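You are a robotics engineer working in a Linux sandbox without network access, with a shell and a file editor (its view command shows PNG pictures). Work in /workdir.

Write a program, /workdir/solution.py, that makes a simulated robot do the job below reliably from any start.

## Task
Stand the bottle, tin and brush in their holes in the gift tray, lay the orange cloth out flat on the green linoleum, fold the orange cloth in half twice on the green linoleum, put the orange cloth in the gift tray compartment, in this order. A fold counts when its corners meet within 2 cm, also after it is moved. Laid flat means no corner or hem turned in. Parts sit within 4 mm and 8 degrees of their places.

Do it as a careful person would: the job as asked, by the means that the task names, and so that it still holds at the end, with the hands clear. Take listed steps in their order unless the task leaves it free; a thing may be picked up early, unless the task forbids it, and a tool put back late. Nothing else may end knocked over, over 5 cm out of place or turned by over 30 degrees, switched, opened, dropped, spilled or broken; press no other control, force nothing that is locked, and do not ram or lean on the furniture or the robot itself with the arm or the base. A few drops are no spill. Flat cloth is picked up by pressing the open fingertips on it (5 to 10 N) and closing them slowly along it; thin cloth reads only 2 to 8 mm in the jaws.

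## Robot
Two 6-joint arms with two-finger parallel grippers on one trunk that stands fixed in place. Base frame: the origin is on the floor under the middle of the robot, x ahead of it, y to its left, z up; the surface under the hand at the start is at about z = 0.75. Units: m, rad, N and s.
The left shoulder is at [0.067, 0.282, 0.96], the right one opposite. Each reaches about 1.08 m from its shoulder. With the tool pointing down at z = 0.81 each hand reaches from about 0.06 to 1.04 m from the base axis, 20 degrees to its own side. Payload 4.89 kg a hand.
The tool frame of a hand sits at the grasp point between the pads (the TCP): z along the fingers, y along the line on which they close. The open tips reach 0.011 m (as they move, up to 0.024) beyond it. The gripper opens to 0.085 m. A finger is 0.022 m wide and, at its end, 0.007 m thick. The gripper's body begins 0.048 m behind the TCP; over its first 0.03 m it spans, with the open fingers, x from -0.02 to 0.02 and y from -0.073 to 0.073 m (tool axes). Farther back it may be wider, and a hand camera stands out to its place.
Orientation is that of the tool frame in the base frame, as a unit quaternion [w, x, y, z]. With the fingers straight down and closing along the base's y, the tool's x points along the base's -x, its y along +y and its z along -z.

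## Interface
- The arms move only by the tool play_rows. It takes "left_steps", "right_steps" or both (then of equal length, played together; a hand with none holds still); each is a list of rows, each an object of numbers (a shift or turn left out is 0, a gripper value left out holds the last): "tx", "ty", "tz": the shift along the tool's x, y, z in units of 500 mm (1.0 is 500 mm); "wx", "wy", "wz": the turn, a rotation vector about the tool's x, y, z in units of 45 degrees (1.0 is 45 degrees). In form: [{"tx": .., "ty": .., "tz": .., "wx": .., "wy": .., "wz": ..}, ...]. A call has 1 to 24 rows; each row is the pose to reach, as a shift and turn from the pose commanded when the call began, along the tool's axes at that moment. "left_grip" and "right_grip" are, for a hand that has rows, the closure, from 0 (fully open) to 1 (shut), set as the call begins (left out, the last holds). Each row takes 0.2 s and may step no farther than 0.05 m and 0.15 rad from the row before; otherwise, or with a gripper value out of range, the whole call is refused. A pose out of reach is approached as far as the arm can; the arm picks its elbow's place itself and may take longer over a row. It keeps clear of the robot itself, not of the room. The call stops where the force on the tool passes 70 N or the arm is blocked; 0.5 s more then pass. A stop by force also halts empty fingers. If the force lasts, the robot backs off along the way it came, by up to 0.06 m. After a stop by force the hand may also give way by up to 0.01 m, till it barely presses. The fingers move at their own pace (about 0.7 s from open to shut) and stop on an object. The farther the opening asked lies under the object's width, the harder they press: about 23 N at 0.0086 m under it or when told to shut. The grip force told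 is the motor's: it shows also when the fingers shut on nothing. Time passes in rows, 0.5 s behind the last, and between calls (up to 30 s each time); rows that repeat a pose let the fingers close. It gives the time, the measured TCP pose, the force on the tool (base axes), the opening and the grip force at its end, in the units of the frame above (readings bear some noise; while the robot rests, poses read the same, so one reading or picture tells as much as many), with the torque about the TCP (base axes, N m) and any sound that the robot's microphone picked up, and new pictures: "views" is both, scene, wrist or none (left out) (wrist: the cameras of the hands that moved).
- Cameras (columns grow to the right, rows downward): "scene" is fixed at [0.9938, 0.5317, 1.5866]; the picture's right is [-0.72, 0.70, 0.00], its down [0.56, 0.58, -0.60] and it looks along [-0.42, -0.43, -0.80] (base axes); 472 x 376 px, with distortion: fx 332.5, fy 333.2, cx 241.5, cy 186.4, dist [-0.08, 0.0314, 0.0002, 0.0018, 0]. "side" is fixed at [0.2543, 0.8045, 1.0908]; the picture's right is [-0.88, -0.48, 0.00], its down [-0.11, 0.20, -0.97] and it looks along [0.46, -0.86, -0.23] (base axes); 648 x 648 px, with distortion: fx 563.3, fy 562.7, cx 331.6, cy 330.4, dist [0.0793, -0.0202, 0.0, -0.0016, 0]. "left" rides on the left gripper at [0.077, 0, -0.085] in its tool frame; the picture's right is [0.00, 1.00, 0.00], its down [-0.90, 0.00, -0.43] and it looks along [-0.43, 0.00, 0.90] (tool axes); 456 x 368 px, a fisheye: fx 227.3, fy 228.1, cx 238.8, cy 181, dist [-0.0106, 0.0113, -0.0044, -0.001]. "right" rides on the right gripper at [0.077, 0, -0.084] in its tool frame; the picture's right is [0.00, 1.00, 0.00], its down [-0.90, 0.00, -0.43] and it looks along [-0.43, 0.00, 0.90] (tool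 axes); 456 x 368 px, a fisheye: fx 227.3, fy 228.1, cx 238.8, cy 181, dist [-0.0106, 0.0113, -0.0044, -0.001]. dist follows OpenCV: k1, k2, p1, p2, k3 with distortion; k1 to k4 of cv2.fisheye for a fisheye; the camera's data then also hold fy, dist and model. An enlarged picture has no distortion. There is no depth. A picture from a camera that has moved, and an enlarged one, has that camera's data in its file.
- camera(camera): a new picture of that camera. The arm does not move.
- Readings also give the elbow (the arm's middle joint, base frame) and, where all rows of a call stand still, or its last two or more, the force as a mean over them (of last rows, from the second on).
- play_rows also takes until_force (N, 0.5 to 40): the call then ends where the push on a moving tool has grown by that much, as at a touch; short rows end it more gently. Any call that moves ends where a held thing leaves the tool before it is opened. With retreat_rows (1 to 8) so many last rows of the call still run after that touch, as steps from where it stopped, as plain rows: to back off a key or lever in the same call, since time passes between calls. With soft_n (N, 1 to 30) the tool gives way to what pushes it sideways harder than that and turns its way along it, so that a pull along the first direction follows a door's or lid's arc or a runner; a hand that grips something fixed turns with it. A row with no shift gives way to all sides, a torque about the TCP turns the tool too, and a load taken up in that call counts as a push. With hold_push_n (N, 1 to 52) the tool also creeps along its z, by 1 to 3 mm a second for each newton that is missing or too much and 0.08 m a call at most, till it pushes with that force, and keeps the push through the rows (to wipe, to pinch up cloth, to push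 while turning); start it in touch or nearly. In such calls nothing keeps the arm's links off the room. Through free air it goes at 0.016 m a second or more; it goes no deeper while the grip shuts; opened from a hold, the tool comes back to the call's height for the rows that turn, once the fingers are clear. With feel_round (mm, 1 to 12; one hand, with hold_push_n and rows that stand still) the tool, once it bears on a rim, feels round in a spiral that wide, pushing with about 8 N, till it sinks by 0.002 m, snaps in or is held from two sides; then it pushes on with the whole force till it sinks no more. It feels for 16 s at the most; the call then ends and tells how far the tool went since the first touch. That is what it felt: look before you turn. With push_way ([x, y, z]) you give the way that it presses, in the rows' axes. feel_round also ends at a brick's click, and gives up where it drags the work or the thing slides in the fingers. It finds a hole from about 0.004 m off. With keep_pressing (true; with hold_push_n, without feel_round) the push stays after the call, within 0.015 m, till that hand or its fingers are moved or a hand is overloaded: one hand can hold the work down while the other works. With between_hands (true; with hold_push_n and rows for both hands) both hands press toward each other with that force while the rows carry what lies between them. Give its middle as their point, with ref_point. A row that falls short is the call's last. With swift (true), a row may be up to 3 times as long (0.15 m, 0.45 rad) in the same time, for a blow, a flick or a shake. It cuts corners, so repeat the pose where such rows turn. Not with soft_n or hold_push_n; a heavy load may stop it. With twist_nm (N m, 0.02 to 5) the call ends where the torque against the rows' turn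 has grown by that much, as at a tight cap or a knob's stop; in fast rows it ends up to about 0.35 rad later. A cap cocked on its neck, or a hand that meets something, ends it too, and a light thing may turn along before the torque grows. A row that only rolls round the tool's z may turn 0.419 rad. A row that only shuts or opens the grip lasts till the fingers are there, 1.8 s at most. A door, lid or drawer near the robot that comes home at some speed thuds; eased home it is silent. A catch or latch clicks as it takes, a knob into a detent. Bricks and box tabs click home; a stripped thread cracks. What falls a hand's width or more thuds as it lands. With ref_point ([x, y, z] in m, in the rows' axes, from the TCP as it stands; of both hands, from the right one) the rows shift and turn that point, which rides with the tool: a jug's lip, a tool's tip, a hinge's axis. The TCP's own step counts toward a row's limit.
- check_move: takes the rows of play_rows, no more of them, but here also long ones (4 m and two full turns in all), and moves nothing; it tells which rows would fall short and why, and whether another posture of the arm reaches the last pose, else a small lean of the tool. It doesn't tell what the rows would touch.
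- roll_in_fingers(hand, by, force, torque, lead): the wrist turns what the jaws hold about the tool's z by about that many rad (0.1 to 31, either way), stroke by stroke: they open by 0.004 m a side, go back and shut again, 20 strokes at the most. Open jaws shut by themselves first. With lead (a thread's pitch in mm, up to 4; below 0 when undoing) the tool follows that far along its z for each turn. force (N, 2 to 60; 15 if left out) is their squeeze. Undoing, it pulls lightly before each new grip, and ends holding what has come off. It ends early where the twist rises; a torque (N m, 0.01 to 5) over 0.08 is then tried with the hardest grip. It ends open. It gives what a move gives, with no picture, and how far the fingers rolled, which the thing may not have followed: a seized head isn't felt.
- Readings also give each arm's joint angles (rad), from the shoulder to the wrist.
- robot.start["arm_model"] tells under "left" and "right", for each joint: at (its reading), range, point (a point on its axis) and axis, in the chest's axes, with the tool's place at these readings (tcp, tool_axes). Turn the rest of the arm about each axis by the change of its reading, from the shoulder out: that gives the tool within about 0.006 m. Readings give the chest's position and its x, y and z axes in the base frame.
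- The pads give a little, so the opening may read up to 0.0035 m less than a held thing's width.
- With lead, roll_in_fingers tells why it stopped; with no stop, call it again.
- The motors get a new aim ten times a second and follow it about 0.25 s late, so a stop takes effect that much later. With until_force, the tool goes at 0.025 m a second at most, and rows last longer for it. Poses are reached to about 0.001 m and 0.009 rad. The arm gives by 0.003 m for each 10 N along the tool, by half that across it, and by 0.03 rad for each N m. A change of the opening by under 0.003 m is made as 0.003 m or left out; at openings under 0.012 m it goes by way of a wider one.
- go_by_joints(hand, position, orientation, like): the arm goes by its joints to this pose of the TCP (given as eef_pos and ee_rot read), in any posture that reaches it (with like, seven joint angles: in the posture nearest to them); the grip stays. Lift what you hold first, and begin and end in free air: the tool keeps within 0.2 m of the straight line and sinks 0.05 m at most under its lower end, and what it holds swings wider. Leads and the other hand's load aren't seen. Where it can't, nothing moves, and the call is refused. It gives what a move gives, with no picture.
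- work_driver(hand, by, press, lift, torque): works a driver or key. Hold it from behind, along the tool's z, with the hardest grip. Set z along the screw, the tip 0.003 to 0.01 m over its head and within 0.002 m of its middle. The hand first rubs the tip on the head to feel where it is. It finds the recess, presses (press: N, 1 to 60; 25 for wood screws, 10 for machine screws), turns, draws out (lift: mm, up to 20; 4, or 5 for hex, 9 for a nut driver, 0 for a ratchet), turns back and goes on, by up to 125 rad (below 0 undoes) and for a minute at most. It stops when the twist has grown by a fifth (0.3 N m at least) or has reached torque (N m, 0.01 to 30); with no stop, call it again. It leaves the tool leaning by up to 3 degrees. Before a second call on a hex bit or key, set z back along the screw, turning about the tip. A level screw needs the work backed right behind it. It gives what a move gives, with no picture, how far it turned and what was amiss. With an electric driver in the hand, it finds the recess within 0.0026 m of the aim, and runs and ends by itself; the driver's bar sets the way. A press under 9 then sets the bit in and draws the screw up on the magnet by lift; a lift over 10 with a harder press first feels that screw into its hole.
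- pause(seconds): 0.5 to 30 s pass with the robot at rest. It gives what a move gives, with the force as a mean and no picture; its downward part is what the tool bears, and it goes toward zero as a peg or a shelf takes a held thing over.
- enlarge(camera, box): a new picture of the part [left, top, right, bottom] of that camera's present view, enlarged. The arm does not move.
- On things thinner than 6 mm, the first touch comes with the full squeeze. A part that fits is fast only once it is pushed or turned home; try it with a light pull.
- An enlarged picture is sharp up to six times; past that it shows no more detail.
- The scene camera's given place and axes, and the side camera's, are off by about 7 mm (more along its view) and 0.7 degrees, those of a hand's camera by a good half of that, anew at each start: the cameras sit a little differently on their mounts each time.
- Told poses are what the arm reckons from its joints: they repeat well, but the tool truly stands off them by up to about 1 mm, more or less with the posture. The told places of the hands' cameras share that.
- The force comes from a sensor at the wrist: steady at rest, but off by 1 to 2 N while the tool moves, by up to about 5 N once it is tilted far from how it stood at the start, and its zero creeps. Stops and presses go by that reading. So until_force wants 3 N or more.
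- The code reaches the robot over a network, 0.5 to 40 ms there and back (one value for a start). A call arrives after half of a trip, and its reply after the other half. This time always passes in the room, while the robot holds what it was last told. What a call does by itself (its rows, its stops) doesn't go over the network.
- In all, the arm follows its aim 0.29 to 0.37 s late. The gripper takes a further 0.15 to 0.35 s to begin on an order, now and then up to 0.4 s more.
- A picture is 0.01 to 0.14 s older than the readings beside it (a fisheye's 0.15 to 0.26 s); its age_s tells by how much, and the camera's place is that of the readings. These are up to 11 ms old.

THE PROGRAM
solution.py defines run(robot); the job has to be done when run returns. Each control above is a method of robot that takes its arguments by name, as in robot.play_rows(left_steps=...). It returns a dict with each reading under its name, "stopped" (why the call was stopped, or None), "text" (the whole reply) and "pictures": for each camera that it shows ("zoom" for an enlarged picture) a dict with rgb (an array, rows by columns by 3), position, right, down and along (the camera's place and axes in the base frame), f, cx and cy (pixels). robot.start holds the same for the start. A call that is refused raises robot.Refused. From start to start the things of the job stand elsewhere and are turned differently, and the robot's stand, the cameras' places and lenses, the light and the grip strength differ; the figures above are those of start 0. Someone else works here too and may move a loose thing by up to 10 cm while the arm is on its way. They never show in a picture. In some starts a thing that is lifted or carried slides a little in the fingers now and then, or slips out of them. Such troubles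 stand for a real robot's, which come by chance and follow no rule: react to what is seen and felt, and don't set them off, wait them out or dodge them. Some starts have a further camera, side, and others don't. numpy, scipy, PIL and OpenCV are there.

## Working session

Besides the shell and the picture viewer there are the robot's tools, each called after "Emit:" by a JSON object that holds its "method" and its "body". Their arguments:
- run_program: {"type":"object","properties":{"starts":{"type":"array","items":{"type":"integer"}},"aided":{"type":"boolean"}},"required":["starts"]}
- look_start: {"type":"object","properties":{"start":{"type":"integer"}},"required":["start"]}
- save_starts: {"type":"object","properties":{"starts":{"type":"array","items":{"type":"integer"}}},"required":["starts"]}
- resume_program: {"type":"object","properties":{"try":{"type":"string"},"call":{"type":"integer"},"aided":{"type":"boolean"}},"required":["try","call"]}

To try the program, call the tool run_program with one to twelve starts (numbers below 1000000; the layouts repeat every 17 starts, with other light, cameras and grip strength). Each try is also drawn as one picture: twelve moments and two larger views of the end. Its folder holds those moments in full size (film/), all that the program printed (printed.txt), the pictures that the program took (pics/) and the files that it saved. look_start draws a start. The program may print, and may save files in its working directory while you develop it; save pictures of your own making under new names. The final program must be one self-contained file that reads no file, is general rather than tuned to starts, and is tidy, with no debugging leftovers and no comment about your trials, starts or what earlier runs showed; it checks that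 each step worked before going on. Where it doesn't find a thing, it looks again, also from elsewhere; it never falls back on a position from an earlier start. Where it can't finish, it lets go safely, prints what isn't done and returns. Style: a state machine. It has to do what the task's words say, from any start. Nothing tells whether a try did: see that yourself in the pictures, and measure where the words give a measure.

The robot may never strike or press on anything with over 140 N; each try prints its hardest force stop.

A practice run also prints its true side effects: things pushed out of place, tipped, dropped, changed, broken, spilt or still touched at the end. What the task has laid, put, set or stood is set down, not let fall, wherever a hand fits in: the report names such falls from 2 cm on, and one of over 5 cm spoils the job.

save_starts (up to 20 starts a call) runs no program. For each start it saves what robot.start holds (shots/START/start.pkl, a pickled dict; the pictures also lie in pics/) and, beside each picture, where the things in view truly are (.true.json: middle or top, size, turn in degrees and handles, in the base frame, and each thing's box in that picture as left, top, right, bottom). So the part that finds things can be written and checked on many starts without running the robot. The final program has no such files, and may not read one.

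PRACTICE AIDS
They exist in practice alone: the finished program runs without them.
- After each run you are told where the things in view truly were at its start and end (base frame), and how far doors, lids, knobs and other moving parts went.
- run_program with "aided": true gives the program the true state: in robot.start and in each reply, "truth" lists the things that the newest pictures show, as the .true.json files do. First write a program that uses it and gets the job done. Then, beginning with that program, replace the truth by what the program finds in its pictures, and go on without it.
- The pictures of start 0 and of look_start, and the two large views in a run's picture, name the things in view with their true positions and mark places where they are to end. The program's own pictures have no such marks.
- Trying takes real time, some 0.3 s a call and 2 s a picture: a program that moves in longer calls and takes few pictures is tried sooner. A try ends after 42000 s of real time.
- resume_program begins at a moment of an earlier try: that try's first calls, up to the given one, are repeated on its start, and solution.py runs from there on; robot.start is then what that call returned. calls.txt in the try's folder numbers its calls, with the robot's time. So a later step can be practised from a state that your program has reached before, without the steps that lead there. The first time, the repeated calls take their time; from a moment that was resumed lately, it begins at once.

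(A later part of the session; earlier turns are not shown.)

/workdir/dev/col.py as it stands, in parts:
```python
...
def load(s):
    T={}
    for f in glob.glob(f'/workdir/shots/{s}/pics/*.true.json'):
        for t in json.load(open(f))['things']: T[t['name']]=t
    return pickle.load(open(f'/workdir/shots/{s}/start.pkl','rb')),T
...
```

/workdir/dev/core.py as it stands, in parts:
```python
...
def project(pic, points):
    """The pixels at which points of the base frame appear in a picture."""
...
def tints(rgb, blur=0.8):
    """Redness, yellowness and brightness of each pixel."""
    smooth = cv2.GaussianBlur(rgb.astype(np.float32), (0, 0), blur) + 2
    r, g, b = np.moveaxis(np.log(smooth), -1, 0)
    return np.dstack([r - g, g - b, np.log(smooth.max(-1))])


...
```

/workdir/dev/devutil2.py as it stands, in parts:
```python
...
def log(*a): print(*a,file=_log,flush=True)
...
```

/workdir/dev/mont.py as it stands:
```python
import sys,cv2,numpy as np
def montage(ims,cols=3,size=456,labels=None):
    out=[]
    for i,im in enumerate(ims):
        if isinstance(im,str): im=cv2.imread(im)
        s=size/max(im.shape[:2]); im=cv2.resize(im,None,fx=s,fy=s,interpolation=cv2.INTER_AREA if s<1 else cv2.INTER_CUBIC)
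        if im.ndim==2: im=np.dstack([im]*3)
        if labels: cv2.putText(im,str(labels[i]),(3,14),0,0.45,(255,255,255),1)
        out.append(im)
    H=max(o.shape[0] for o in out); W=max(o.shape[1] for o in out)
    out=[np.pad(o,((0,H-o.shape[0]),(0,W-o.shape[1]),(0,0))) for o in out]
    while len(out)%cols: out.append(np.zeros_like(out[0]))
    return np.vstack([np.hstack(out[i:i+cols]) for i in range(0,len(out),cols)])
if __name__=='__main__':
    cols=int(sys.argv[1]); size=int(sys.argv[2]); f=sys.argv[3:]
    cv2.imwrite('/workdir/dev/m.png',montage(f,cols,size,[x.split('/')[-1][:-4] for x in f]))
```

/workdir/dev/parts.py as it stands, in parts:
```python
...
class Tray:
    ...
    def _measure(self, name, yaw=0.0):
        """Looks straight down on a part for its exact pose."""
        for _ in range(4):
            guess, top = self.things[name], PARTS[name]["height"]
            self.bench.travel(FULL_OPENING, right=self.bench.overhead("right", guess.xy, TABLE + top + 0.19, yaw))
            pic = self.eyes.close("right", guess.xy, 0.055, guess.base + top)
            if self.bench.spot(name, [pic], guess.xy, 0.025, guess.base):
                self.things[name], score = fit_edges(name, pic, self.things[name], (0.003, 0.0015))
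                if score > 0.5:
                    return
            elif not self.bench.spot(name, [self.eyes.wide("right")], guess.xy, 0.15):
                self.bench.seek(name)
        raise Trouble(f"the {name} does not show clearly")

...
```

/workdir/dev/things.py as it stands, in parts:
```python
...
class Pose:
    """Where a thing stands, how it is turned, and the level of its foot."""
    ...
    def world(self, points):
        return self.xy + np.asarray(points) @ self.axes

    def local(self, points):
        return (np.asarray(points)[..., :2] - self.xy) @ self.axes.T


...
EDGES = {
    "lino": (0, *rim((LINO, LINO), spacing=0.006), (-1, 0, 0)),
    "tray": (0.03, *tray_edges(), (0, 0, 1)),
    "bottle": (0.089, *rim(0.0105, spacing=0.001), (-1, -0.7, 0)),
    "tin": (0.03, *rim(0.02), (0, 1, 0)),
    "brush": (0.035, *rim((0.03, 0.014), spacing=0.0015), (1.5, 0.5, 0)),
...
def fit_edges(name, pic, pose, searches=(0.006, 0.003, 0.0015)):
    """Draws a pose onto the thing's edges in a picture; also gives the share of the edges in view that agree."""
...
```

```bash
cd /workdir/runs
cut -c1-210 009_start30/log.txt | head -120
```

```text
loc lino 3 0.61 [0.74  0.065]
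  2.4 {'left_grip': 0.0, 'right_grip': 0.0, 'swift': True} [ 0.699 -0.215  1.09 ] [-0.2 -0.3 -0.4] 0.0852 0.0 None 
  4.6 {'left_grip': 0.0, 'right_grip': 0.0, 'swift': True} [ 0.7   -0.356  1.14 ] [ 0.2  0.2 -0.5] 0.0852 0.0 None 
  6.8 {'left_grip': 0.0, 'right_grip': 0.0, 'swift': True} [ 0.701 -0.274  1.07 ] [ 0.  -0.4  0.2] 0.0852 0.1 None 
fit lino 15 0.80 z0.7500 [0.738 0.07 ]
fit lino 15 0.52 z0.7500 [0.739 0.07 ]
fit lino 15 0.75 z0.7500 [0.74  0.071]
loc chair 15 0.81 [-0.9  0.3] 0.0
loc scrap 15 0.75 [-0.9  0.3] 0.0
loc tray 15 0.71 [ 0.1 -0.7] -1.0
fit tray 15 0.30 z0.7812 [-0.7  0.1] 0.0
fit tray 15 0.75 z0.7807 [-1.8  0.3] -0.2
fit tray 15 0.25 z0.7846 [-2.4 -0.9] 0.2
fit tray 15 0.51 z0.7814 [-3.4 -0.2] -0.3
fit tray 15 0.28 z0.7808 [-1.8  2.3] 0.2
fit tray 15 0.72 z0.7800 [-2.8  2.2] 0.0
loc bottle 15 0.78 [-1.9  2.3] -34.0
loc tin 15 0.30 [-0.9  2.3] 35.0
loc brush 15 0.86 [0.1 0.3] -4.0
lino [0.739 0.07 ] {'left': array([ 0.   ,  0.004,  0.002, -0.001, -0.001,  0.002]), 'right': array([-0.   ,  0.002,  0.002,  0.005,  0.001, -0.005])}
fit tray 16 0.74 z0.7798 [-2.9  1.9] -0.0
shift [0. 0.]
  13.9 {'right_grip': 0.0, 'swift': True} [ 0.827 -0.464  0.944] [-0.1 -0.4 -0.9] 0.0852 0.0 None 
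loc bottle 17 0.82 [-0.9  0.3] -34.0
fit bottle 17 1.00 z0.8390 [-0.5  0.8] -34.0
  17.3 {'right_grip': 0.3083235638921453, 'swift': True} [ 0.757 -0.438  0.877] [-0.5  0.  -0.3] 0.0592 0.1 None 
loc bottle 18 0.85 [-0.5  1.8] -34.0
  21.4 {'until_force': 6} [ 0.756 -0.437  0.803] [-0.5 -0.7 -0.1] 0.0592 0.0 None 
  22.9 {'right_grip': 0.7303634232121923} [ 0.756 -0.437  0.803] [-0.8 -0.1  0.2] 0.0331 37.4 None 
took bottle ((0, 0.035), 0)
  25.8 {} [ 0.692 -0.172  0.854] [-0.1 -0.3 -1.4] 0.0331 37.4 None 
fit tray 19 0.75 z0.7793 [-2.6  1. ] -0.1
fit tray 20 0.73 z0.7792 [-2.4  1.8] 0.1
  27.1 {} [ 0.694 -0.172  0.846] [ 0.1 -0.3 -0.8] 0.0331 37.3 None 
  30.1 {'until_force': 4} [ 0.694 -0.171  0.811] [-0.4  0.   0.7] 0.0331 37.4 stopped in row 12 (right hand): the force on the tool changed by as much as was asked; the commanded pose now lies on the row's line
  31.4 {'right_grip': 0.4490035169988277} [ 0.694 -0.171  0.811] [ 0.1 -0.4 -0.3] 0.0473 0.1 None 
  32.6 {} [ 0.693 -0.171  0.89 ] [ 0.2 -0.3 -0.9] 0.0473 0.1 None 
  34.4 {'right_grip': 0.0, 'swift': True} [ 0.771 -0.173  0.944] [-0.9 -0.8  0. ] 0.0852 0.0 None 
loc bottle 21 0.77 [-0.4  1.2] 78.0
fit bottle 21 1.00 z0.8470 [-0.3  1.2] 78.0
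fit tray 22 0.69 z0.7803 [-2.4  0.7] -0.1
DONE bottle {'name': 'oil bottle', 'centre': [0.695, -0.172, 0.802], 'size': [0.035, 0.035, 0.089], 'yaw': -78.0, 'tilt': 0, 'foot_top_z': [0.758, 0.847]} {'name': 'oak gift tray', 'centre': [0.794, -0.244, 0.7
  37.0 {'right_grip': 0.0, 'swift': True} [ 0.738 -0.229  1.054] [-0.5 -0.3  0. ] 0.0852 0.0 None 
loc tin 23 0.22 [-0.9  2.3] 35.0
  39.0 {'right_grip': 0.0, 'swift': True} [ 0.862 -0.202  1.055] [-0.7 -0.2 -0.6] 0.0852 0.1 None 
loc tin 24 0.15 [15.1 -1.7] 35.0
  41.1 {'right_grip': 0.0, 'swift': True} [ 0.736 -0.03   1.055] [-0.1 -0.3 -0.5] 0.0852 0.1 None 
loc tin 25 0.66 [-0.9  0.3] 35.0
  42.9 {'right_grip': 0.0, 'swift': True} [ 0.651 -0.133  0.886] [-0.1 -0.1  0.1] 0.0852 0.0 None 
loc tin 26 0.71 [0.1 1.3] 35.0
fit tin 26 1.00 z0.7800 [-0.5  1.8] 35.0
  45.1 {'right_grip': 0.13247362250879235, 'swift': True} [ 0.573 -0.13   0.817] [ 0.4 -0.4 -0.3] 0.074 0.0 None 
loc tin 27 0.71 [-0.5  1.8] 35.0
  48.3 {'until_force': 6} [ 0.573 -0.131  0.788] [ 0.3 -0.5 -0.1] 0.074 0.1 None 
  49.8 {'right_grip': 0.5545134818288393} [ 0.573 -0.131  0.788] [ 0.7 -0.7  0.3] 0.0492 40.9 None 
took tin ((0, 0.05), 0)
  53.6 {} [ 0.693 -0.234  0.838] [-0.1 -0.3 -1.1] 0.0488 40.8 None 
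fit tray 28 0.60 z0.7805 [-2.4  0.1] -0.2
fit tray 29 0.61 z0.7806 [-2.5  0.1] -0.3
  54.9 {} [ 0.692 -0.235  0.83 ] [-0.3 -0.1 -0.8] 0.0488 40.2 None 
  56.9 {'until_force': 4} [ 0.693 -0.234  0.811] [0.2 0.1 0.3] 0.0488 40.9 stopped in row 7 (right hand): the force on the tool changed by as much as was asked; the commanded pose now lies on the row's line, as
  74.1 {'hold_push_n': 9, 'feel_round': 5, 'push_way': [0.0, 0.0, 1.0]} [ 0.698 -0.236  0.81 ] [-0.8  3.8  6.9] 0.0488 40.7 None time: 74.1
  75.7 {'right_grip': 0.2731535756154748} [ 0.698 -0.236  0.81 ] [-0.4 -0.1 -0.4] 0.0619 0.0 None 
  76.7 {} [ 0.697 -0.238  0.84 ] [-0.1  0.2 -0.7] 0.0619 0.0 None 
  77.8 {'right_grip': 0.0, 'swift': True} [ 0.721 -0.162  0.885] [ 0.1  0.2 -1.2] 0.0848 0.0 None 
loc tin 30 0.81 [-0.3  0.5] -35.0
fit tin 30 1.00 z0.7960 [0.2 1.1] -35.0
fit tray 31 0.54 z0.7804 [-1.5  0.4] -0.5
DONE tin {'name': 'beeswax tin', 'centre': [0.698, -0.236, 0.783], 'size': [0.05, 0.05, 0.03], 'yaw': 35.0, 'tilt': 0, 'foot_top_z': [0.768, 0.798]} {'name': 'oak gift tray', 'centre': [0.798, -0.25, 0.765], 's
  79.5 {'right_grip': 0.0, 'swift': True} [ 0.651 -0.238  0.895] [ 0.1 -0.3 -0.3] 0.0848 0.1 None 
loc brush 32 0.80 [0.1 1.3] -4.0
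fit brush 32 1.00 z0.7850 [-0.4  1. ] 0.1
  81.3 {'right_grip': 0.3903868698710433, 'swift': True} [ 0.59  -0.286  0.829] [0.4 0.1 0.1] 0.052 0.0 None 
loc brush 33 0.64 [-1.4 -1. ] -4.0
  83.7 {'until_force': 6} [ 0.591 -0.287  0.798] [ 0.1 -0.4 -0.4] 0.052 0.0 None 
  85.2 {'right_grip': 0.8124267291910903} [ 0.591 -0.287  0.798] [ 0.2 -0.4 -0.3] 0.0281 41.4 None 
took brush ((0, 0.028), 0)
  87.5 {} [ 0.692 -0.307  0.848] [ 0.   0.2 -0.7] 0.0281 41.3 None 
fit tray 34 0.51 z0.7815 [-2.2 -0.3] -0.6
fit tray 35 0.38 z0.7823 [-2.6 -0.1] -0.4
  88.8 {} [ 0.692 -0.308  0.84 ] [ 0.1 -0.3 -0.5] 0.0281 41.7 None 
  91.3 {'until_force': 4} [ 0.692 -0.307  0.81 ] [ 1.  -0.1  0.8] 0.0281 42.2 stopped in row 10 (right hand): the force on the tool changed by as much as was asked; the commanded pose now lies on the row's line
  92.8 {'right_grip': 0.5310668229777257} [ 0.692 -0.307  0.81 ] [ 0.2 -0.1 -0.6] 0.0396 0.0 None 
  93.9 {} [ 0.692 -0.307  0.846] [ 0.3  0.  -1. ] 0.0396 0.0 None 
  95.7 {'right_grip': 0.0, 'swift': True} [ 0.698 -0.23   0.895] [ 0.3 -0.4 -0.6] 0.0852 0.1 None 
loc brush 36 0.75 [-0.1 -0.7] 5.0
fit brush 36 1.00 z0.7970 [-0.   0.4] 0.6
fit tray 37 0.46 z0.7809 [-1.4  0.1] -0.5
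  98.1 {'right_grip': 0.0, 'swift': True} [ 0.833 -0.25   1.055] [ 0.   0.3 -0.9] 0.0852 0.0 None 
loc tray 38 0.60 [-2.2 -0.3] -2.0
fit tray 38 0.31 z0.7805 [-1.2  0.3] -0.4
fit tray 38 0.54 z0.7800 [-1.6  0.3] -0.3
DONE brush {'name': 'wax brush', 'centre': [0.691, -0.307, 0.782], 'size': [0.06, 0.028, 0.04], 'yaw': 85.0, 'tilt': 0, 'foot_top_z': [0.762, 0.802]} {'name': 'oak gift tray', 'centre': [0.798, -0.25, 0.765], '
shift [0. 0.]
shifted [0. 0.]
```

```bash
cd /workdir/runs; for d in 009_start*; do echo "== $d"; grep -E "took|'until_force': 4|feel_round|TROUBLE|held thing|^fit tray" $d/log.txt | grep -v "^fit tray 15" | sed -E "s/stopped in row ([0-9]+) \(right hand\): the force.*/F/; s/\{'until_force': 4\}/sink/; s/\{'hold_push.*\} /feel /; s/; the commanded.*//; s/fit tray ([0-9]+) ([0-9.]+) z0.([0-9]+) .*/t\1:\2/; s/ None.*//" | tr '\n' '|' | sed -E 's/ +/ /g; s/TROUBLE/!/g; s/does not show clearly/unclear/g' | cut -c1-1100; echo; done
```

```text
== 009_start17
t16:0.61|took bottle ((0, 0.035), 0.15)|t19:0.78|t20:0.73| 26.2 sink [ 0.686 -0.081 0.831] [-0.3 0.9 -2.6] 0.0332 27.3 F| 44.4 feel [ 0.687 -0.075 0.812] [-4.8 2.2 7. ] 0.0332 27.0|t22:0.67|took tin ((0, 0.05), 0)| 59.2 {} [ 0.632 -0.18 0.852] [ 0. 0.8 -0.8] 0.0383 0.1 stopped in row 4 (right hand): the held thing left the tool|! a move was stopped: stopped in row 4 (right hand): the held thing left the tool|t25:0.50|t26:0.30|t26:0.60|took tin ((0, 0.05), 0)|t29:0.51|t30:0.54| 79.3 sink [ 0.721 -0.128 0.806] [-0.4 0.3 0.7] 0.0497 29.4 F|t32:0.53|took brush ((1.5707963267948966, 0.06), 0)| 95.1 {} [ 0.759 -0.189 0.977] [-0.2 1. 0.4] 0.0483 0.1 stopped in row 15 (right hand): the held thing left the tool|! a move was stopped: stopped in row 15 (right hand): the held thing left the tool|t35:0.37|t36:0.29|t36:0.45|!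 the brush unclear|t43:0.49|t44:0.28|t44:0.50|! the brush unclear|t49:0.48|t50:0.27|t50:0.47|t51:0.56|t52:0.46|t53:0.25|t53:0.45|t54:0.51|t55:0.59|

== 009_start18
t16:0.80|took bottle ((0, 0.035), 0)|t19:0.58|t20:0.37| 27.2 sink [ 0.691 -0.255 0.811] [ 0.4 0.1 -0.1] 0.0331 35.3 F|t22:0.69|took tin ((0, 0.05), 0)|t25:0.47|t26:0.20|t26:0.31|! the tray unclear|t27:0.70|! the tin unclear|t33:0.60|! the tin unclear|t38:0.59|took brush ((0, 0.028), 0)|t41:0.48|t42:0.33|t42:0.51|t43:0.49|t44:0.24|t44:0.51|t45:0.48|t46:0.28|t46:0.49|! the tray unclear|t47:0.58|! the brush unclear|t54:0.43|t55:0.29|t55:0.54|! the brush unclear|t60:0.52|t61:0.54|t62:0.57|t63:0.54|t64:0.50|

== 009_start19
t16:0.65|took bottle ((0, 0.035), 0)|t19:0.65|t20:0.67| 25.7 sink [ 0.725 -0.176 0.83 ] [-0.3 0.2 -1. ] 0.0331 23.9 F| 44.2 feel [ 0.728 -0.17 0.809] [-3.8 0.5 7.3] 0.0331 24.6|t22:0.68|took tin ((0, 0.05), 0)|t25:0.57|t26:0.55| 63.0 sink [ 0.731 -0.234 0.816] [ 0.2 -0.5 -0.4] 0.0497 26.2 F| 80.8 feel [ 0.725 -0.235 0.802] [-0.6 -5.6 9.6] 0.0493 25.4|t28:0.67|took brush ((0, 0.028), 0)|t31:0.54|t32:0.44| 99.9 sink [ 0.729 -0.309 0.825] [-0.1 -0.7 0.3] 0.0281 26.2 F| 118.2 feel [ 0.723 -0.306 0.805] [-2.4 -5.1 7.9] 0.0281 26.0|t34:0.58|

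== 009_start20
t16:0.64|t17:0.66|t18:0.61|took bottle ((0, 0.035), 0)|t21:0.84|t22:0.77| 37.9 sink [ 0.883 -0.253 0.812] [0.4 0. 1.2] 0.0336 23.3 F|t24:0.82|! the tin has been moved|t27:0.48|t28:0.76|t28:0.32|took tin ((0, 0.05), 0)|t33:0.56|t34:0.56| 69.6 sink [ 0.898 -0.193 0.806] [-0.3 0. 0.4] 0.0492 23.6 F|t36:0.55|took brush ((0, 0.028), 0)|t39:0.40|t40:0.42|t40:0.31|t41:0.40|t42:0.40|t42:0.31|t43:0.41|t44:0.41|t44:0.33|! the tray unclear|t45:0.48|t46:0.54|t46:0.30|! the brush has been moved|t56:0.49|t57:0.57|t57:0.31|! the brush unclear|t62:0.53|t63:0.61|t64:0.58|

== 009_start21
t16:0.75|took bottle ((0, 0.035), 0)|t19:0.72|t20:0.65| 29.6 sink [ 0.766 -0.14 0.811] [0.6 0.6 0.6] 0.0336 37.0 F|t22:0.67|took tin ((0, 0.05), 0)|t25:0.50|t26:0.22|t26:0.37|! the tray unclear|t27:0.68|! the tin unclear|t33:0.62|! the tin unclear|t38:0.61|! the brush has been moved|t41:0.14|t42:0.33|t42:0.61|took brush ((1.5707963267948966, 0.06), 0.15)|t47:0.49|t48:0.29|t48:0.35|! the tray unclear|t49:0.49|t50:0.34|t50:0.55|! the brush unclear|t56:0.54|t57:0.51|t58:0.49|t59:0.33|t59:0.54|t60:0.45|

== 009_start22
t16:0.63|took bottle ((0, 0.035), 0)|t19:0.49|t20:0.47|t20:0.21|t21:0.48|t22:0.47|t22:0.20|t23:0.48|t24:0.47|t24:0.23|! the tray unclear|t25:0.55|took bottle ((0, 0.035), 0)|t30:0.49|t31:0.49|t31:0.20|t32:0.50|t33:0.50|t33:0.20|t34:0.49|t35:0.26|t35:0.16|! the tray unclear|t36:0.51|took bottle ((0, 0.035), 0)|t39:0.49|t40:0.50|t40:0.25|t41:0.45|t42:0.26|t42:0.17|! the tray unclear|t43:0.52|took tin ((0, 0.05), 0)| 76.6 {} [ 0.585 -0.269 0.915] [0.3 0.5 0.9] 0.0384 0.1 stopped in row 5 (right hand): the held thing left the tool|! a move was stopped: stopped in row 5 (right hand): the held thing left the tool|t46:0.40|t47:0.59|t47:0.29|! the tin has been moved|t52:0.17|t53:0.62|t53:0.29|took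 tin ((0, 0.05), 0)|t58:0.56|t59:0.53| 110.8 sink [ 0.804 -0.172 0.805] [0.6 0.5 1.9] 0.0496 26.2 F|t61:0.53|took brush ((0, 0.028), 0)|t64:0.47|t65:0.07|t65:0.09|! the tray unclear|t66:0.54|! the brush unclear|t74:0.45|t75:0.50|t75:0.29|! the brush unclear|t80:0.44|t81:0.48|t81:0.28|t82:0.52|t83:0.51|t84:0.52|t85:0.52|

== 009_start25
t16:0.54|took bottle ((0, 0.035), 0)|t19:0.55|t20:0.34| 25.7 sink [ 0.794 -0.234 0.815] [0.3 0. 0.4] 0.0333 38.3 F| 42.9 feel [ 0.799 -0.235 0.815] [0.5 4.9 6.8] 0.0333 38.9|t22:0.73|took tin ((0, 0.05), 0)|t25:0.48|t26:0.22|t26:0.19|! the tray unclear|t27:0.64|! the tin unclear|t34:0.63|! the tin unclear|t39:0.67|took brush ((0, 0.028), 0)| 90.5 {} [ 0.787 -0.306 0.848] [0.5 0.2 0.2] 0.016 0.1 stopped in row 8 (right hand): the held thing left the tool|! a move was stopped: stopped in row 8 (right hand): the held thing left the tool|t42:0.56|! the brush is not to be seen|t51:0.47|t52:0.32|t52:0.65|! the brush is not to be seen|t58:0.42|t59:0.33|t59:0.64|t60:0.62|t61:0.63|t62:0.62|t63:0.62|

== 009_start27
t16:0.49|t17:0.67|t17:0.30|t18:0.62|t19:0.64|took bottle ((0, 0.035), 0)|t22:0.71|t23:0.74| 41.1 sink [ 0.933 -0.367 0.831] [-0.4 0.1 -1.4] 0.0336 36.8 F| 59.6 feel [ 0.936 -0.362 0.81 ] [-5.2 1.2 6.7] 0.0336 37.6|t25:0.73|took tin ((0, 0.05), 0)|t28:0.59|t29:0.56| 79.7 sink [ 0.943 -0.302 0.806] [ 0.1 -0.2 1.1] 0.0499 38.9 F|t31:0.58|took brush ((0, 0.028), 0.15)|t34:0.39|t35:0.39|t35:0.31|! the tray unclear|t36:0.44|t37:0.48|t37:0.20|! the brush unclear|t46:0.51|! the brush unclear|t51:0.57|t52:0.50|

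== 009_start30
t16:0.74|took bottle ((0, 0.035), 0)|t19:0.75|t20:0.73| 30.1 sink [ 0.694 -0.171 0.811] [-0.4 0. 0.7] 0.0331 37.4 F|t22:0.69|took tin ((0, 0.05), 0)|t28:0.60|t29:0.61| 56.9 sink [ 0.693 -0.234 0.811] [0.2 0.1 0.3] 0.0488 40.9 F| 74.1 feel [ 0.698 -0.236 0.81 ] [-0.8 3.8 6.9] 0.0488 40.7|t31:0.54|took brush ((0, 0.028), 0)|t34:0.51|t35:0.38| 91.3 sink [ 0.692 -0.307 0.81 ] [ 1. -0.1 0.8] 0.0281 42.2 F|t37:0.46|t38:0.31|t38:0.54|

== 009_start31
t16:0.61|took bottle ((0, 0.035), 0)|t19:0.70|t20:0.70| 30.3 sink [ 0.711 -0.246 0.811] [ 0.4 -0.5 0.8] 0.0337 39.7 F|t22:0.68|took tin ((0, 0.05), 0)|t25:0.60|t26:0.61| 50.0 sink [ 0.694 -0.305 0.806] [ 0.2 -0.2 0.3] 0.05 43.9 F|t28:0.57|took brush ((0, 0.028), 0)|t31:0.44|t32:0.21|t32:0.37|! the tray unclear|t33:0.44|t34:0.32|t34:0.57|! the brush unclear|t41:0.47|t42:0.32|t42:0.59|! the brush has been moved|t45:0.44|t46:0.32|t46:0.57|t47:0.51|t48:0.48|t49:0.30|t49:0.59|t50:0.49|
```

```bash
cd /workdir/dev; export PYTHONPATH=$PYTHONPATH:/workdir/dev:/workdir; cat > lib.py <<'E'
import sys,glob,pickle,re,os
for _f in ('core','calib','things','bench','parts','clothvis'): exec(open('/workdir/dev/%s.py'%_f).read())
from mont import montage
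np.set_printoptions(precision=3,suppress=True,linewidth=220)
def get(run,start,n):
    return pickle.load(open(glob.glob('/workdir/runs/%s_start%s/d%03d_*.pkl'%(run,start,n))[0],'rb'))
def every(run,tags='.*'):
    for d in sorted(glob.glob(f'/workdir/runs/{run}_start*'),key=lambda d:int(d.split('start')[-1])):
        for f in sorted(glob.glob(d+'/d*.pkl')):
            b=os.path.basename(f)
            if re.fullmatch(tags,b[5:-4]): yield int(d.split('start')[-1]),int(b[1:4]),b[5:-4],pickle.load(open(f,'rb'))
def show(ims,cols,size,labels=None): cv2.imwrite('/workdir/dev/m.png',montage([np.ascontiguousarray(i[...,::-1]) if i.ndim==3 else i for i in ims],cols,size,labels))
E
python3 - <<'E'
from lib import *
L=[(17,25),(17,35),(25,42),(25,44),(22,46),(22,19),(18,25),(20,39),(31,31)]
show([get('009',s,n)['pic']['rgb'] for s,n in L],3,456,L)
for s,n in L[:5]: print(s,n,[(t['name'],t['centre'],t.get('tilt')) for t in get('009',s,n)['truth'] if t['name'] in('wax brush','beeswax tin')])
E
```

```text
17 25 [('beeswax tin', [0.584, -0.191, 0.765], 0), ('wax brush', [0.636, -0.4, 0.77], 0)]
17 35 [('beeswax tin', [0.72, -0.128, 0.783], 0), ('wax brush', [0.741, -0.201, 0.8], 0)]
25 42 [('beeswax tin', [0.859, -0.252, 0.783], 0), ('wax brush', [0.644, -0.341, 0.77], 1)]
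25 44 [('beeswax tin', [0.859, -0.252, 0.783], 0), ('wax brush', [0.644, -0.341, 0.77], 1)]
22 46 [('beeswax tin', [0.587, -0.316, 0.765], 0), ('wax brush', [0.712, -0.302, 0.77], 0)]
```

View /workdir/dev/m.png

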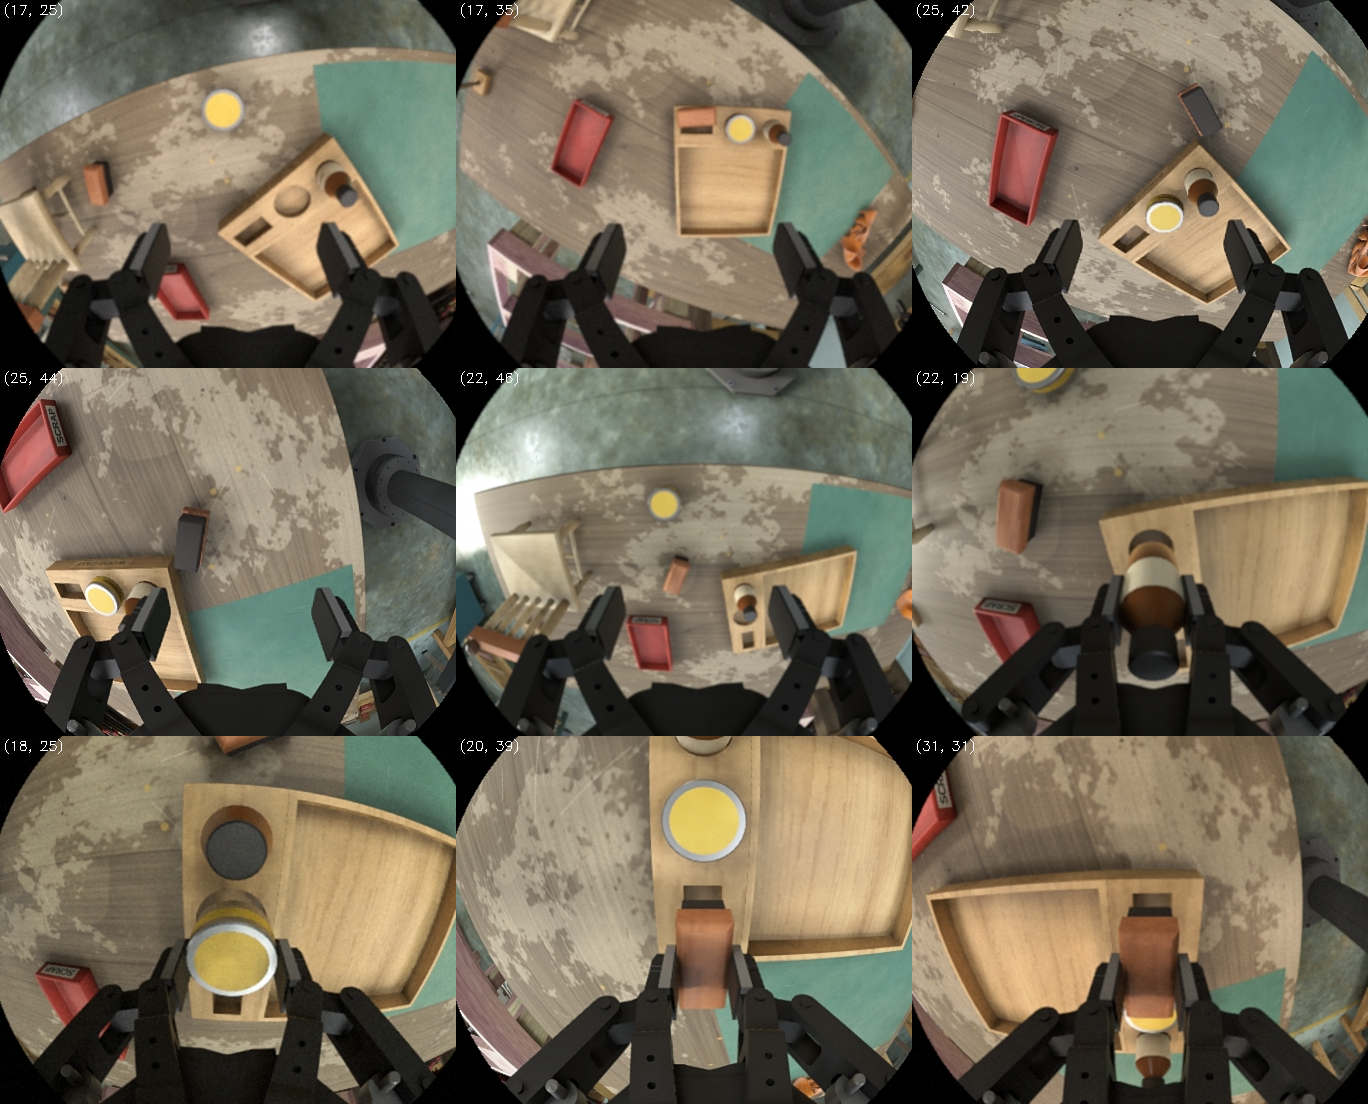

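```bash
cd /workdir/dev; export PYTHONPATH=$PYTHONPATH:/workdir/dev:/workdir; cat > t9.py <<'E'
from lib import *
h,P,Nn,mix=EDGES['tray']; G=[]; IM=[]
for s,n,tag,d in every('009','wideright|closeright'):
    T={t['name']:t for t in d['truth']}
    if not 16<=n<=21: continue
    pic=d['pic']; t=T['oak gift tray']; pose=Pose(t['centre'],np.radians(t['yaw']))
    pose,q=fit_edges('tray',pic,pose,(0.004,0.002))
    if q<0.45: continue
    G.append(np.r_[Pose(t['centre'],np.radians(t['yaw'])).local(pose.xy),fit_edges.level-0.78])
    g=np.stack(np.meshgrid(np.arange(-0.11,0.11,0.0002),np.arange(-0.145,0.145,0.0002)),-1)
    uv=project(pic,np.dstack([pose.world(g),np.full(g.shape[:2],0.78)])).astype(np.float32)
    im=cv2.remap(tints(pic['rgb'],0.3)[...,2]-pic['lino'][2].astype(np.float32),uv[...,0],uv[...,1],1); ok=cv2.remap(pic['free'].astype(np.float32),uv[...,0],uv[...,1],1)>0.99
    IM.append(np.where(ok,im,np.nan))
G=np.array(G); print(len(G),G.mean(0)*1000,G.std(0)*1000)
M=np.nanmedian(IM,0); M=np.nan_to_num(M)
def edges(prof,x0):
    d=np.abs(ndimage.gaussian_filter1d(prof,2,order=1)); i=np.flatnonzero((d==ndimage.maximum_filter1d(d,15))&(d>0.004)); return ((x0+i*0.0002)*1000).round(1)
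r=lambda y:int((y+0.145)/0.0002); c=lambda x:int((x+0.11)/0.0002)
print('row holes',edges(M[r(-0.101):r(-0.097)].mean(0),-0.11)); print('row comp',edges(M[r(0.0):r(0.08)].mean(0),-0.11))
for x in(-0.069,-0.007,0.065): print('col',x,edges(M[:,c(x-0.002):c(x+0.002)].mean(1),-0.145))
for s in(17,18,19,20,22,27,30):
    d=list(every('009_start%d#'%s)) if 0 else None
E
python3 t9.py 2>&1 | grep -v -i warn; python3 - <<'E'
from lib import *
import ast
for f in glob.glob('/workdir/runs/009_start*/log.txt'):
    for l in open(f):
        if l.startswith('DONE'):
            a,b=[ast.literal_eval(x) for x in re.findall(r'\{.*?\}',l)]
            print(l.split()[1],(Pose(b['centre'],np.radians(b['yaw'])).local(a['centre'])*1000).round(1),end='; ')
E
```

```text
43 [-0.735 -1.512 -0.57 ] [1.319 1.173 1.625]
row holes [-102.6  -87.4  -68.   -65.4  -51.8  -33.4  -30.4    2.2    4.6    7.2   12.6   17.8   37.4   56.6   67.4   80.6   88.2   92.   102.2  106. ]
row comp [-108.  -103.   -96.6  -82.6  -79.8   74.    88.4   95.8  102.4]
col -0.069 [-134.6 -126.  -117.6 -105.8  -96.4  -89.4  -83.6  -69.6  -68.   -62.8  -45.6   -0.6  103.8  117.8  120.8  129.4  136.6]
col -0.007 [-144.4 -135.  -129.  -124.8 -120.2 -117.  -112.8 -108.4  -99.   -96.2  -86.6  -80.8  -79.   -73.2  -67.6  -62.   -42.8  -40.6  -25.4  -20.8   92.2  104.6  109.4  116.8  120.2  129.8  138.2]
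col 0.065 [-143.2 -136.2 -112.  -109.2 -104.  -101.2  -99.4  -97.   -94.   -90.4  -86.2  -68.4  -62.   -53.4   95.    99.6  120.6  123.6  130.8  136.4]
bottle [-70.9 -99.8]; bottle [ -68.9 -100.9]; tin [  -8.7 -100.3]; bottle [ -68.7 -101.7]; tin [  -8.4 -101.4]; bottle [ -69.4 -100.5]; tin [  -8.8 -102.9]; brush [  64.6 -100.8]; bottle [ -69.7 -100.3]; tin [  -8.4 -102.1]; bottle [ -69.6 -100.3]; bottle [ -69.7 -100.9]; tin [  -7.8 -100.9]; bottle [ -70.3 -100.2]; tin [  -7.  -100.7]; brush [  64.3 -102.8]; tin [  -7.5 -101.4]; bottle [ -70.8 -101.4]; 
```

```bash
cd /workdir; ls -la . dev; wc -l dev/*.py
```

```text
.:
total 84
drwxr-xr-x  7 agent agent  4096 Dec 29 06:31 .
drwxr-xr-x 22 root  root   4096 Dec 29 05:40 ..
drwxr-xr-x  2 agent agent  4096 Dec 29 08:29 dev
drwxr-xr-x  2 agent agent  4096 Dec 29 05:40 pics
drwxr-xr-x 33 agent agent  4096 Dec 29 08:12 runs
drwxr-xr-x 19 agent agent  4096 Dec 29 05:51 shots
-rw-r--r--  1 agent agent 49860 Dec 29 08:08 solution.py
drwxr-xr-x  3 agent agent  4096 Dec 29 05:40 start0

dev:
total 6480
drwxr-xr-x 2 agent agent    4096 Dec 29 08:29 .
drwxr-xr-x 7 agent agent    4096 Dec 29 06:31 ..
-rw-r--r-- 1 agent agent   13783 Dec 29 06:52 b1.py
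-rw-r--r-- 1 agent agent    3507 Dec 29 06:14 base.py
-rw-r--r-- 1 agent agent    7234 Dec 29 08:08 bench.py
-rw-r--r-- 1 agent agent    3194 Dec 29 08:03 calib.py
-rw-r--r-- 1 agent agent    2793 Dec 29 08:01 clothvis.py
-rw-r--r-- 1 agent agent    1173 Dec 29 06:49 col.py
-rw-r--r-- 1 agent agent   11413 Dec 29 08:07 core.py
-rw-r--r-- 1 agent agent    1776 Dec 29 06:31 devutil.py
-rw-r--r-- 1 agent agent    2247 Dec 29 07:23 devutil2.py
-rw-r--r-- 1 agent agent    1195 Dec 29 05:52 e1.py
-rw-r--r-- 1 agent agent     966 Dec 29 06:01 e2.py
-rw-r--r-- 1 agent agent     536 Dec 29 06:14 e3.py
-rw-r--r-- 1 agent agent    1406 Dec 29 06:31 e4.py
-rw-r--r-- 1 agent agent    4739 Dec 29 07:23 expbase.py
-rw-r--r-- 1 agent agent    1776 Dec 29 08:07 fake.py
-rw-r--r-- 1 agent agent    2200 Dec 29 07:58 fix007.pkl
-rw-r--r-- 1 agent agent    1887 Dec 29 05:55 kin.py
-rw-r--r-- 1 agent agent     844 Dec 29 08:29 lib.py
-rw-r--r-- 1 agent agent     936 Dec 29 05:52 ls.py
-rw-r--r-- 1 agent agent 2314765 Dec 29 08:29 m.png
-rw-r--r-- 1 agent agent 1762058 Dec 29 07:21 m1.png
-rw-r--r-- 1 agent agent 2356043 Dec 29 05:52 m2.png
-rw-r--r-- 1 agent agent     902 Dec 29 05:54 mont.py
-rw-r--r-- 1 agent agent    2217 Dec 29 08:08 p1.py
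-rw-r--r-- 1 agent agent   11825 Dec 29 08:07 parts.py
-rw-r--r-- 1 agent agent    1669 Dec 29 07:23 r1.py
-rw-r--r-- 1 agent agent    1540 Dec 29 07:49 see.py
-rw-r--r-- 1 agent agent     980 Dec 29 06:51 t1.py
-rw-r--r-- 1 agent agent     698 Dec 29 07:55 t2.py
-rw-r--r-- 1 agent agent    1024 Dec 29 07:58 t3.py
-rw-r--r-- 1 agent agent    1227 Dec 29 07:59 t4.py
-rw-r--r-- 1 agent agent     831 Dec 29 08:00 t5.py
-rw-r--r-- 1 agent agent    1268 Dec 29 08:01 t6.py
-rw-r--r-- 1 agent agent    1580 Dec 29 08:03 t7.py
-rw-r--r-- 1 agent agent    1104 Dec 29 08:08 t8.py
-rw-r--r-- 1 agent agent    1478 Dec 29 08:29 t9.py
-rw-r--r-- 1 agent agent   11730 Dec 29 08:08 things.py
   207 dev/b1.py
    73 dev/base.py
   136 dev/bench.py
    60 dev/calib.py
    56 dev/clothvis.py
    21 dev/col.py
   280 dev/core.py
    30 dev/devutil.py
    14 dev/devutil2.py
    23 dev/e1.py
    16 dev/e2.py
    14 dev/e3.py
    28 dev/e4.py
    75 dev/expbase.py
    25 dev/fake.py
    41 dev/kin.py
    12 dev/lib.py
    17 dev/ls.py
    16 dev/mont.py
    41 dev/p1.py
   216 dev/parts.py
    34 dev/r1.py
    29 dev/see.py
    20 dev/t1.py
    13 dev/t2.py
    21 dev/t3.py
    23 dev/t4.py
    12 dev/t5.py
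    21 dev/t6.py
    26 dev/t7.py
    19 dev/t8.py
    22 dev/t9.py
   233 dev/things.py
  1874 total
```

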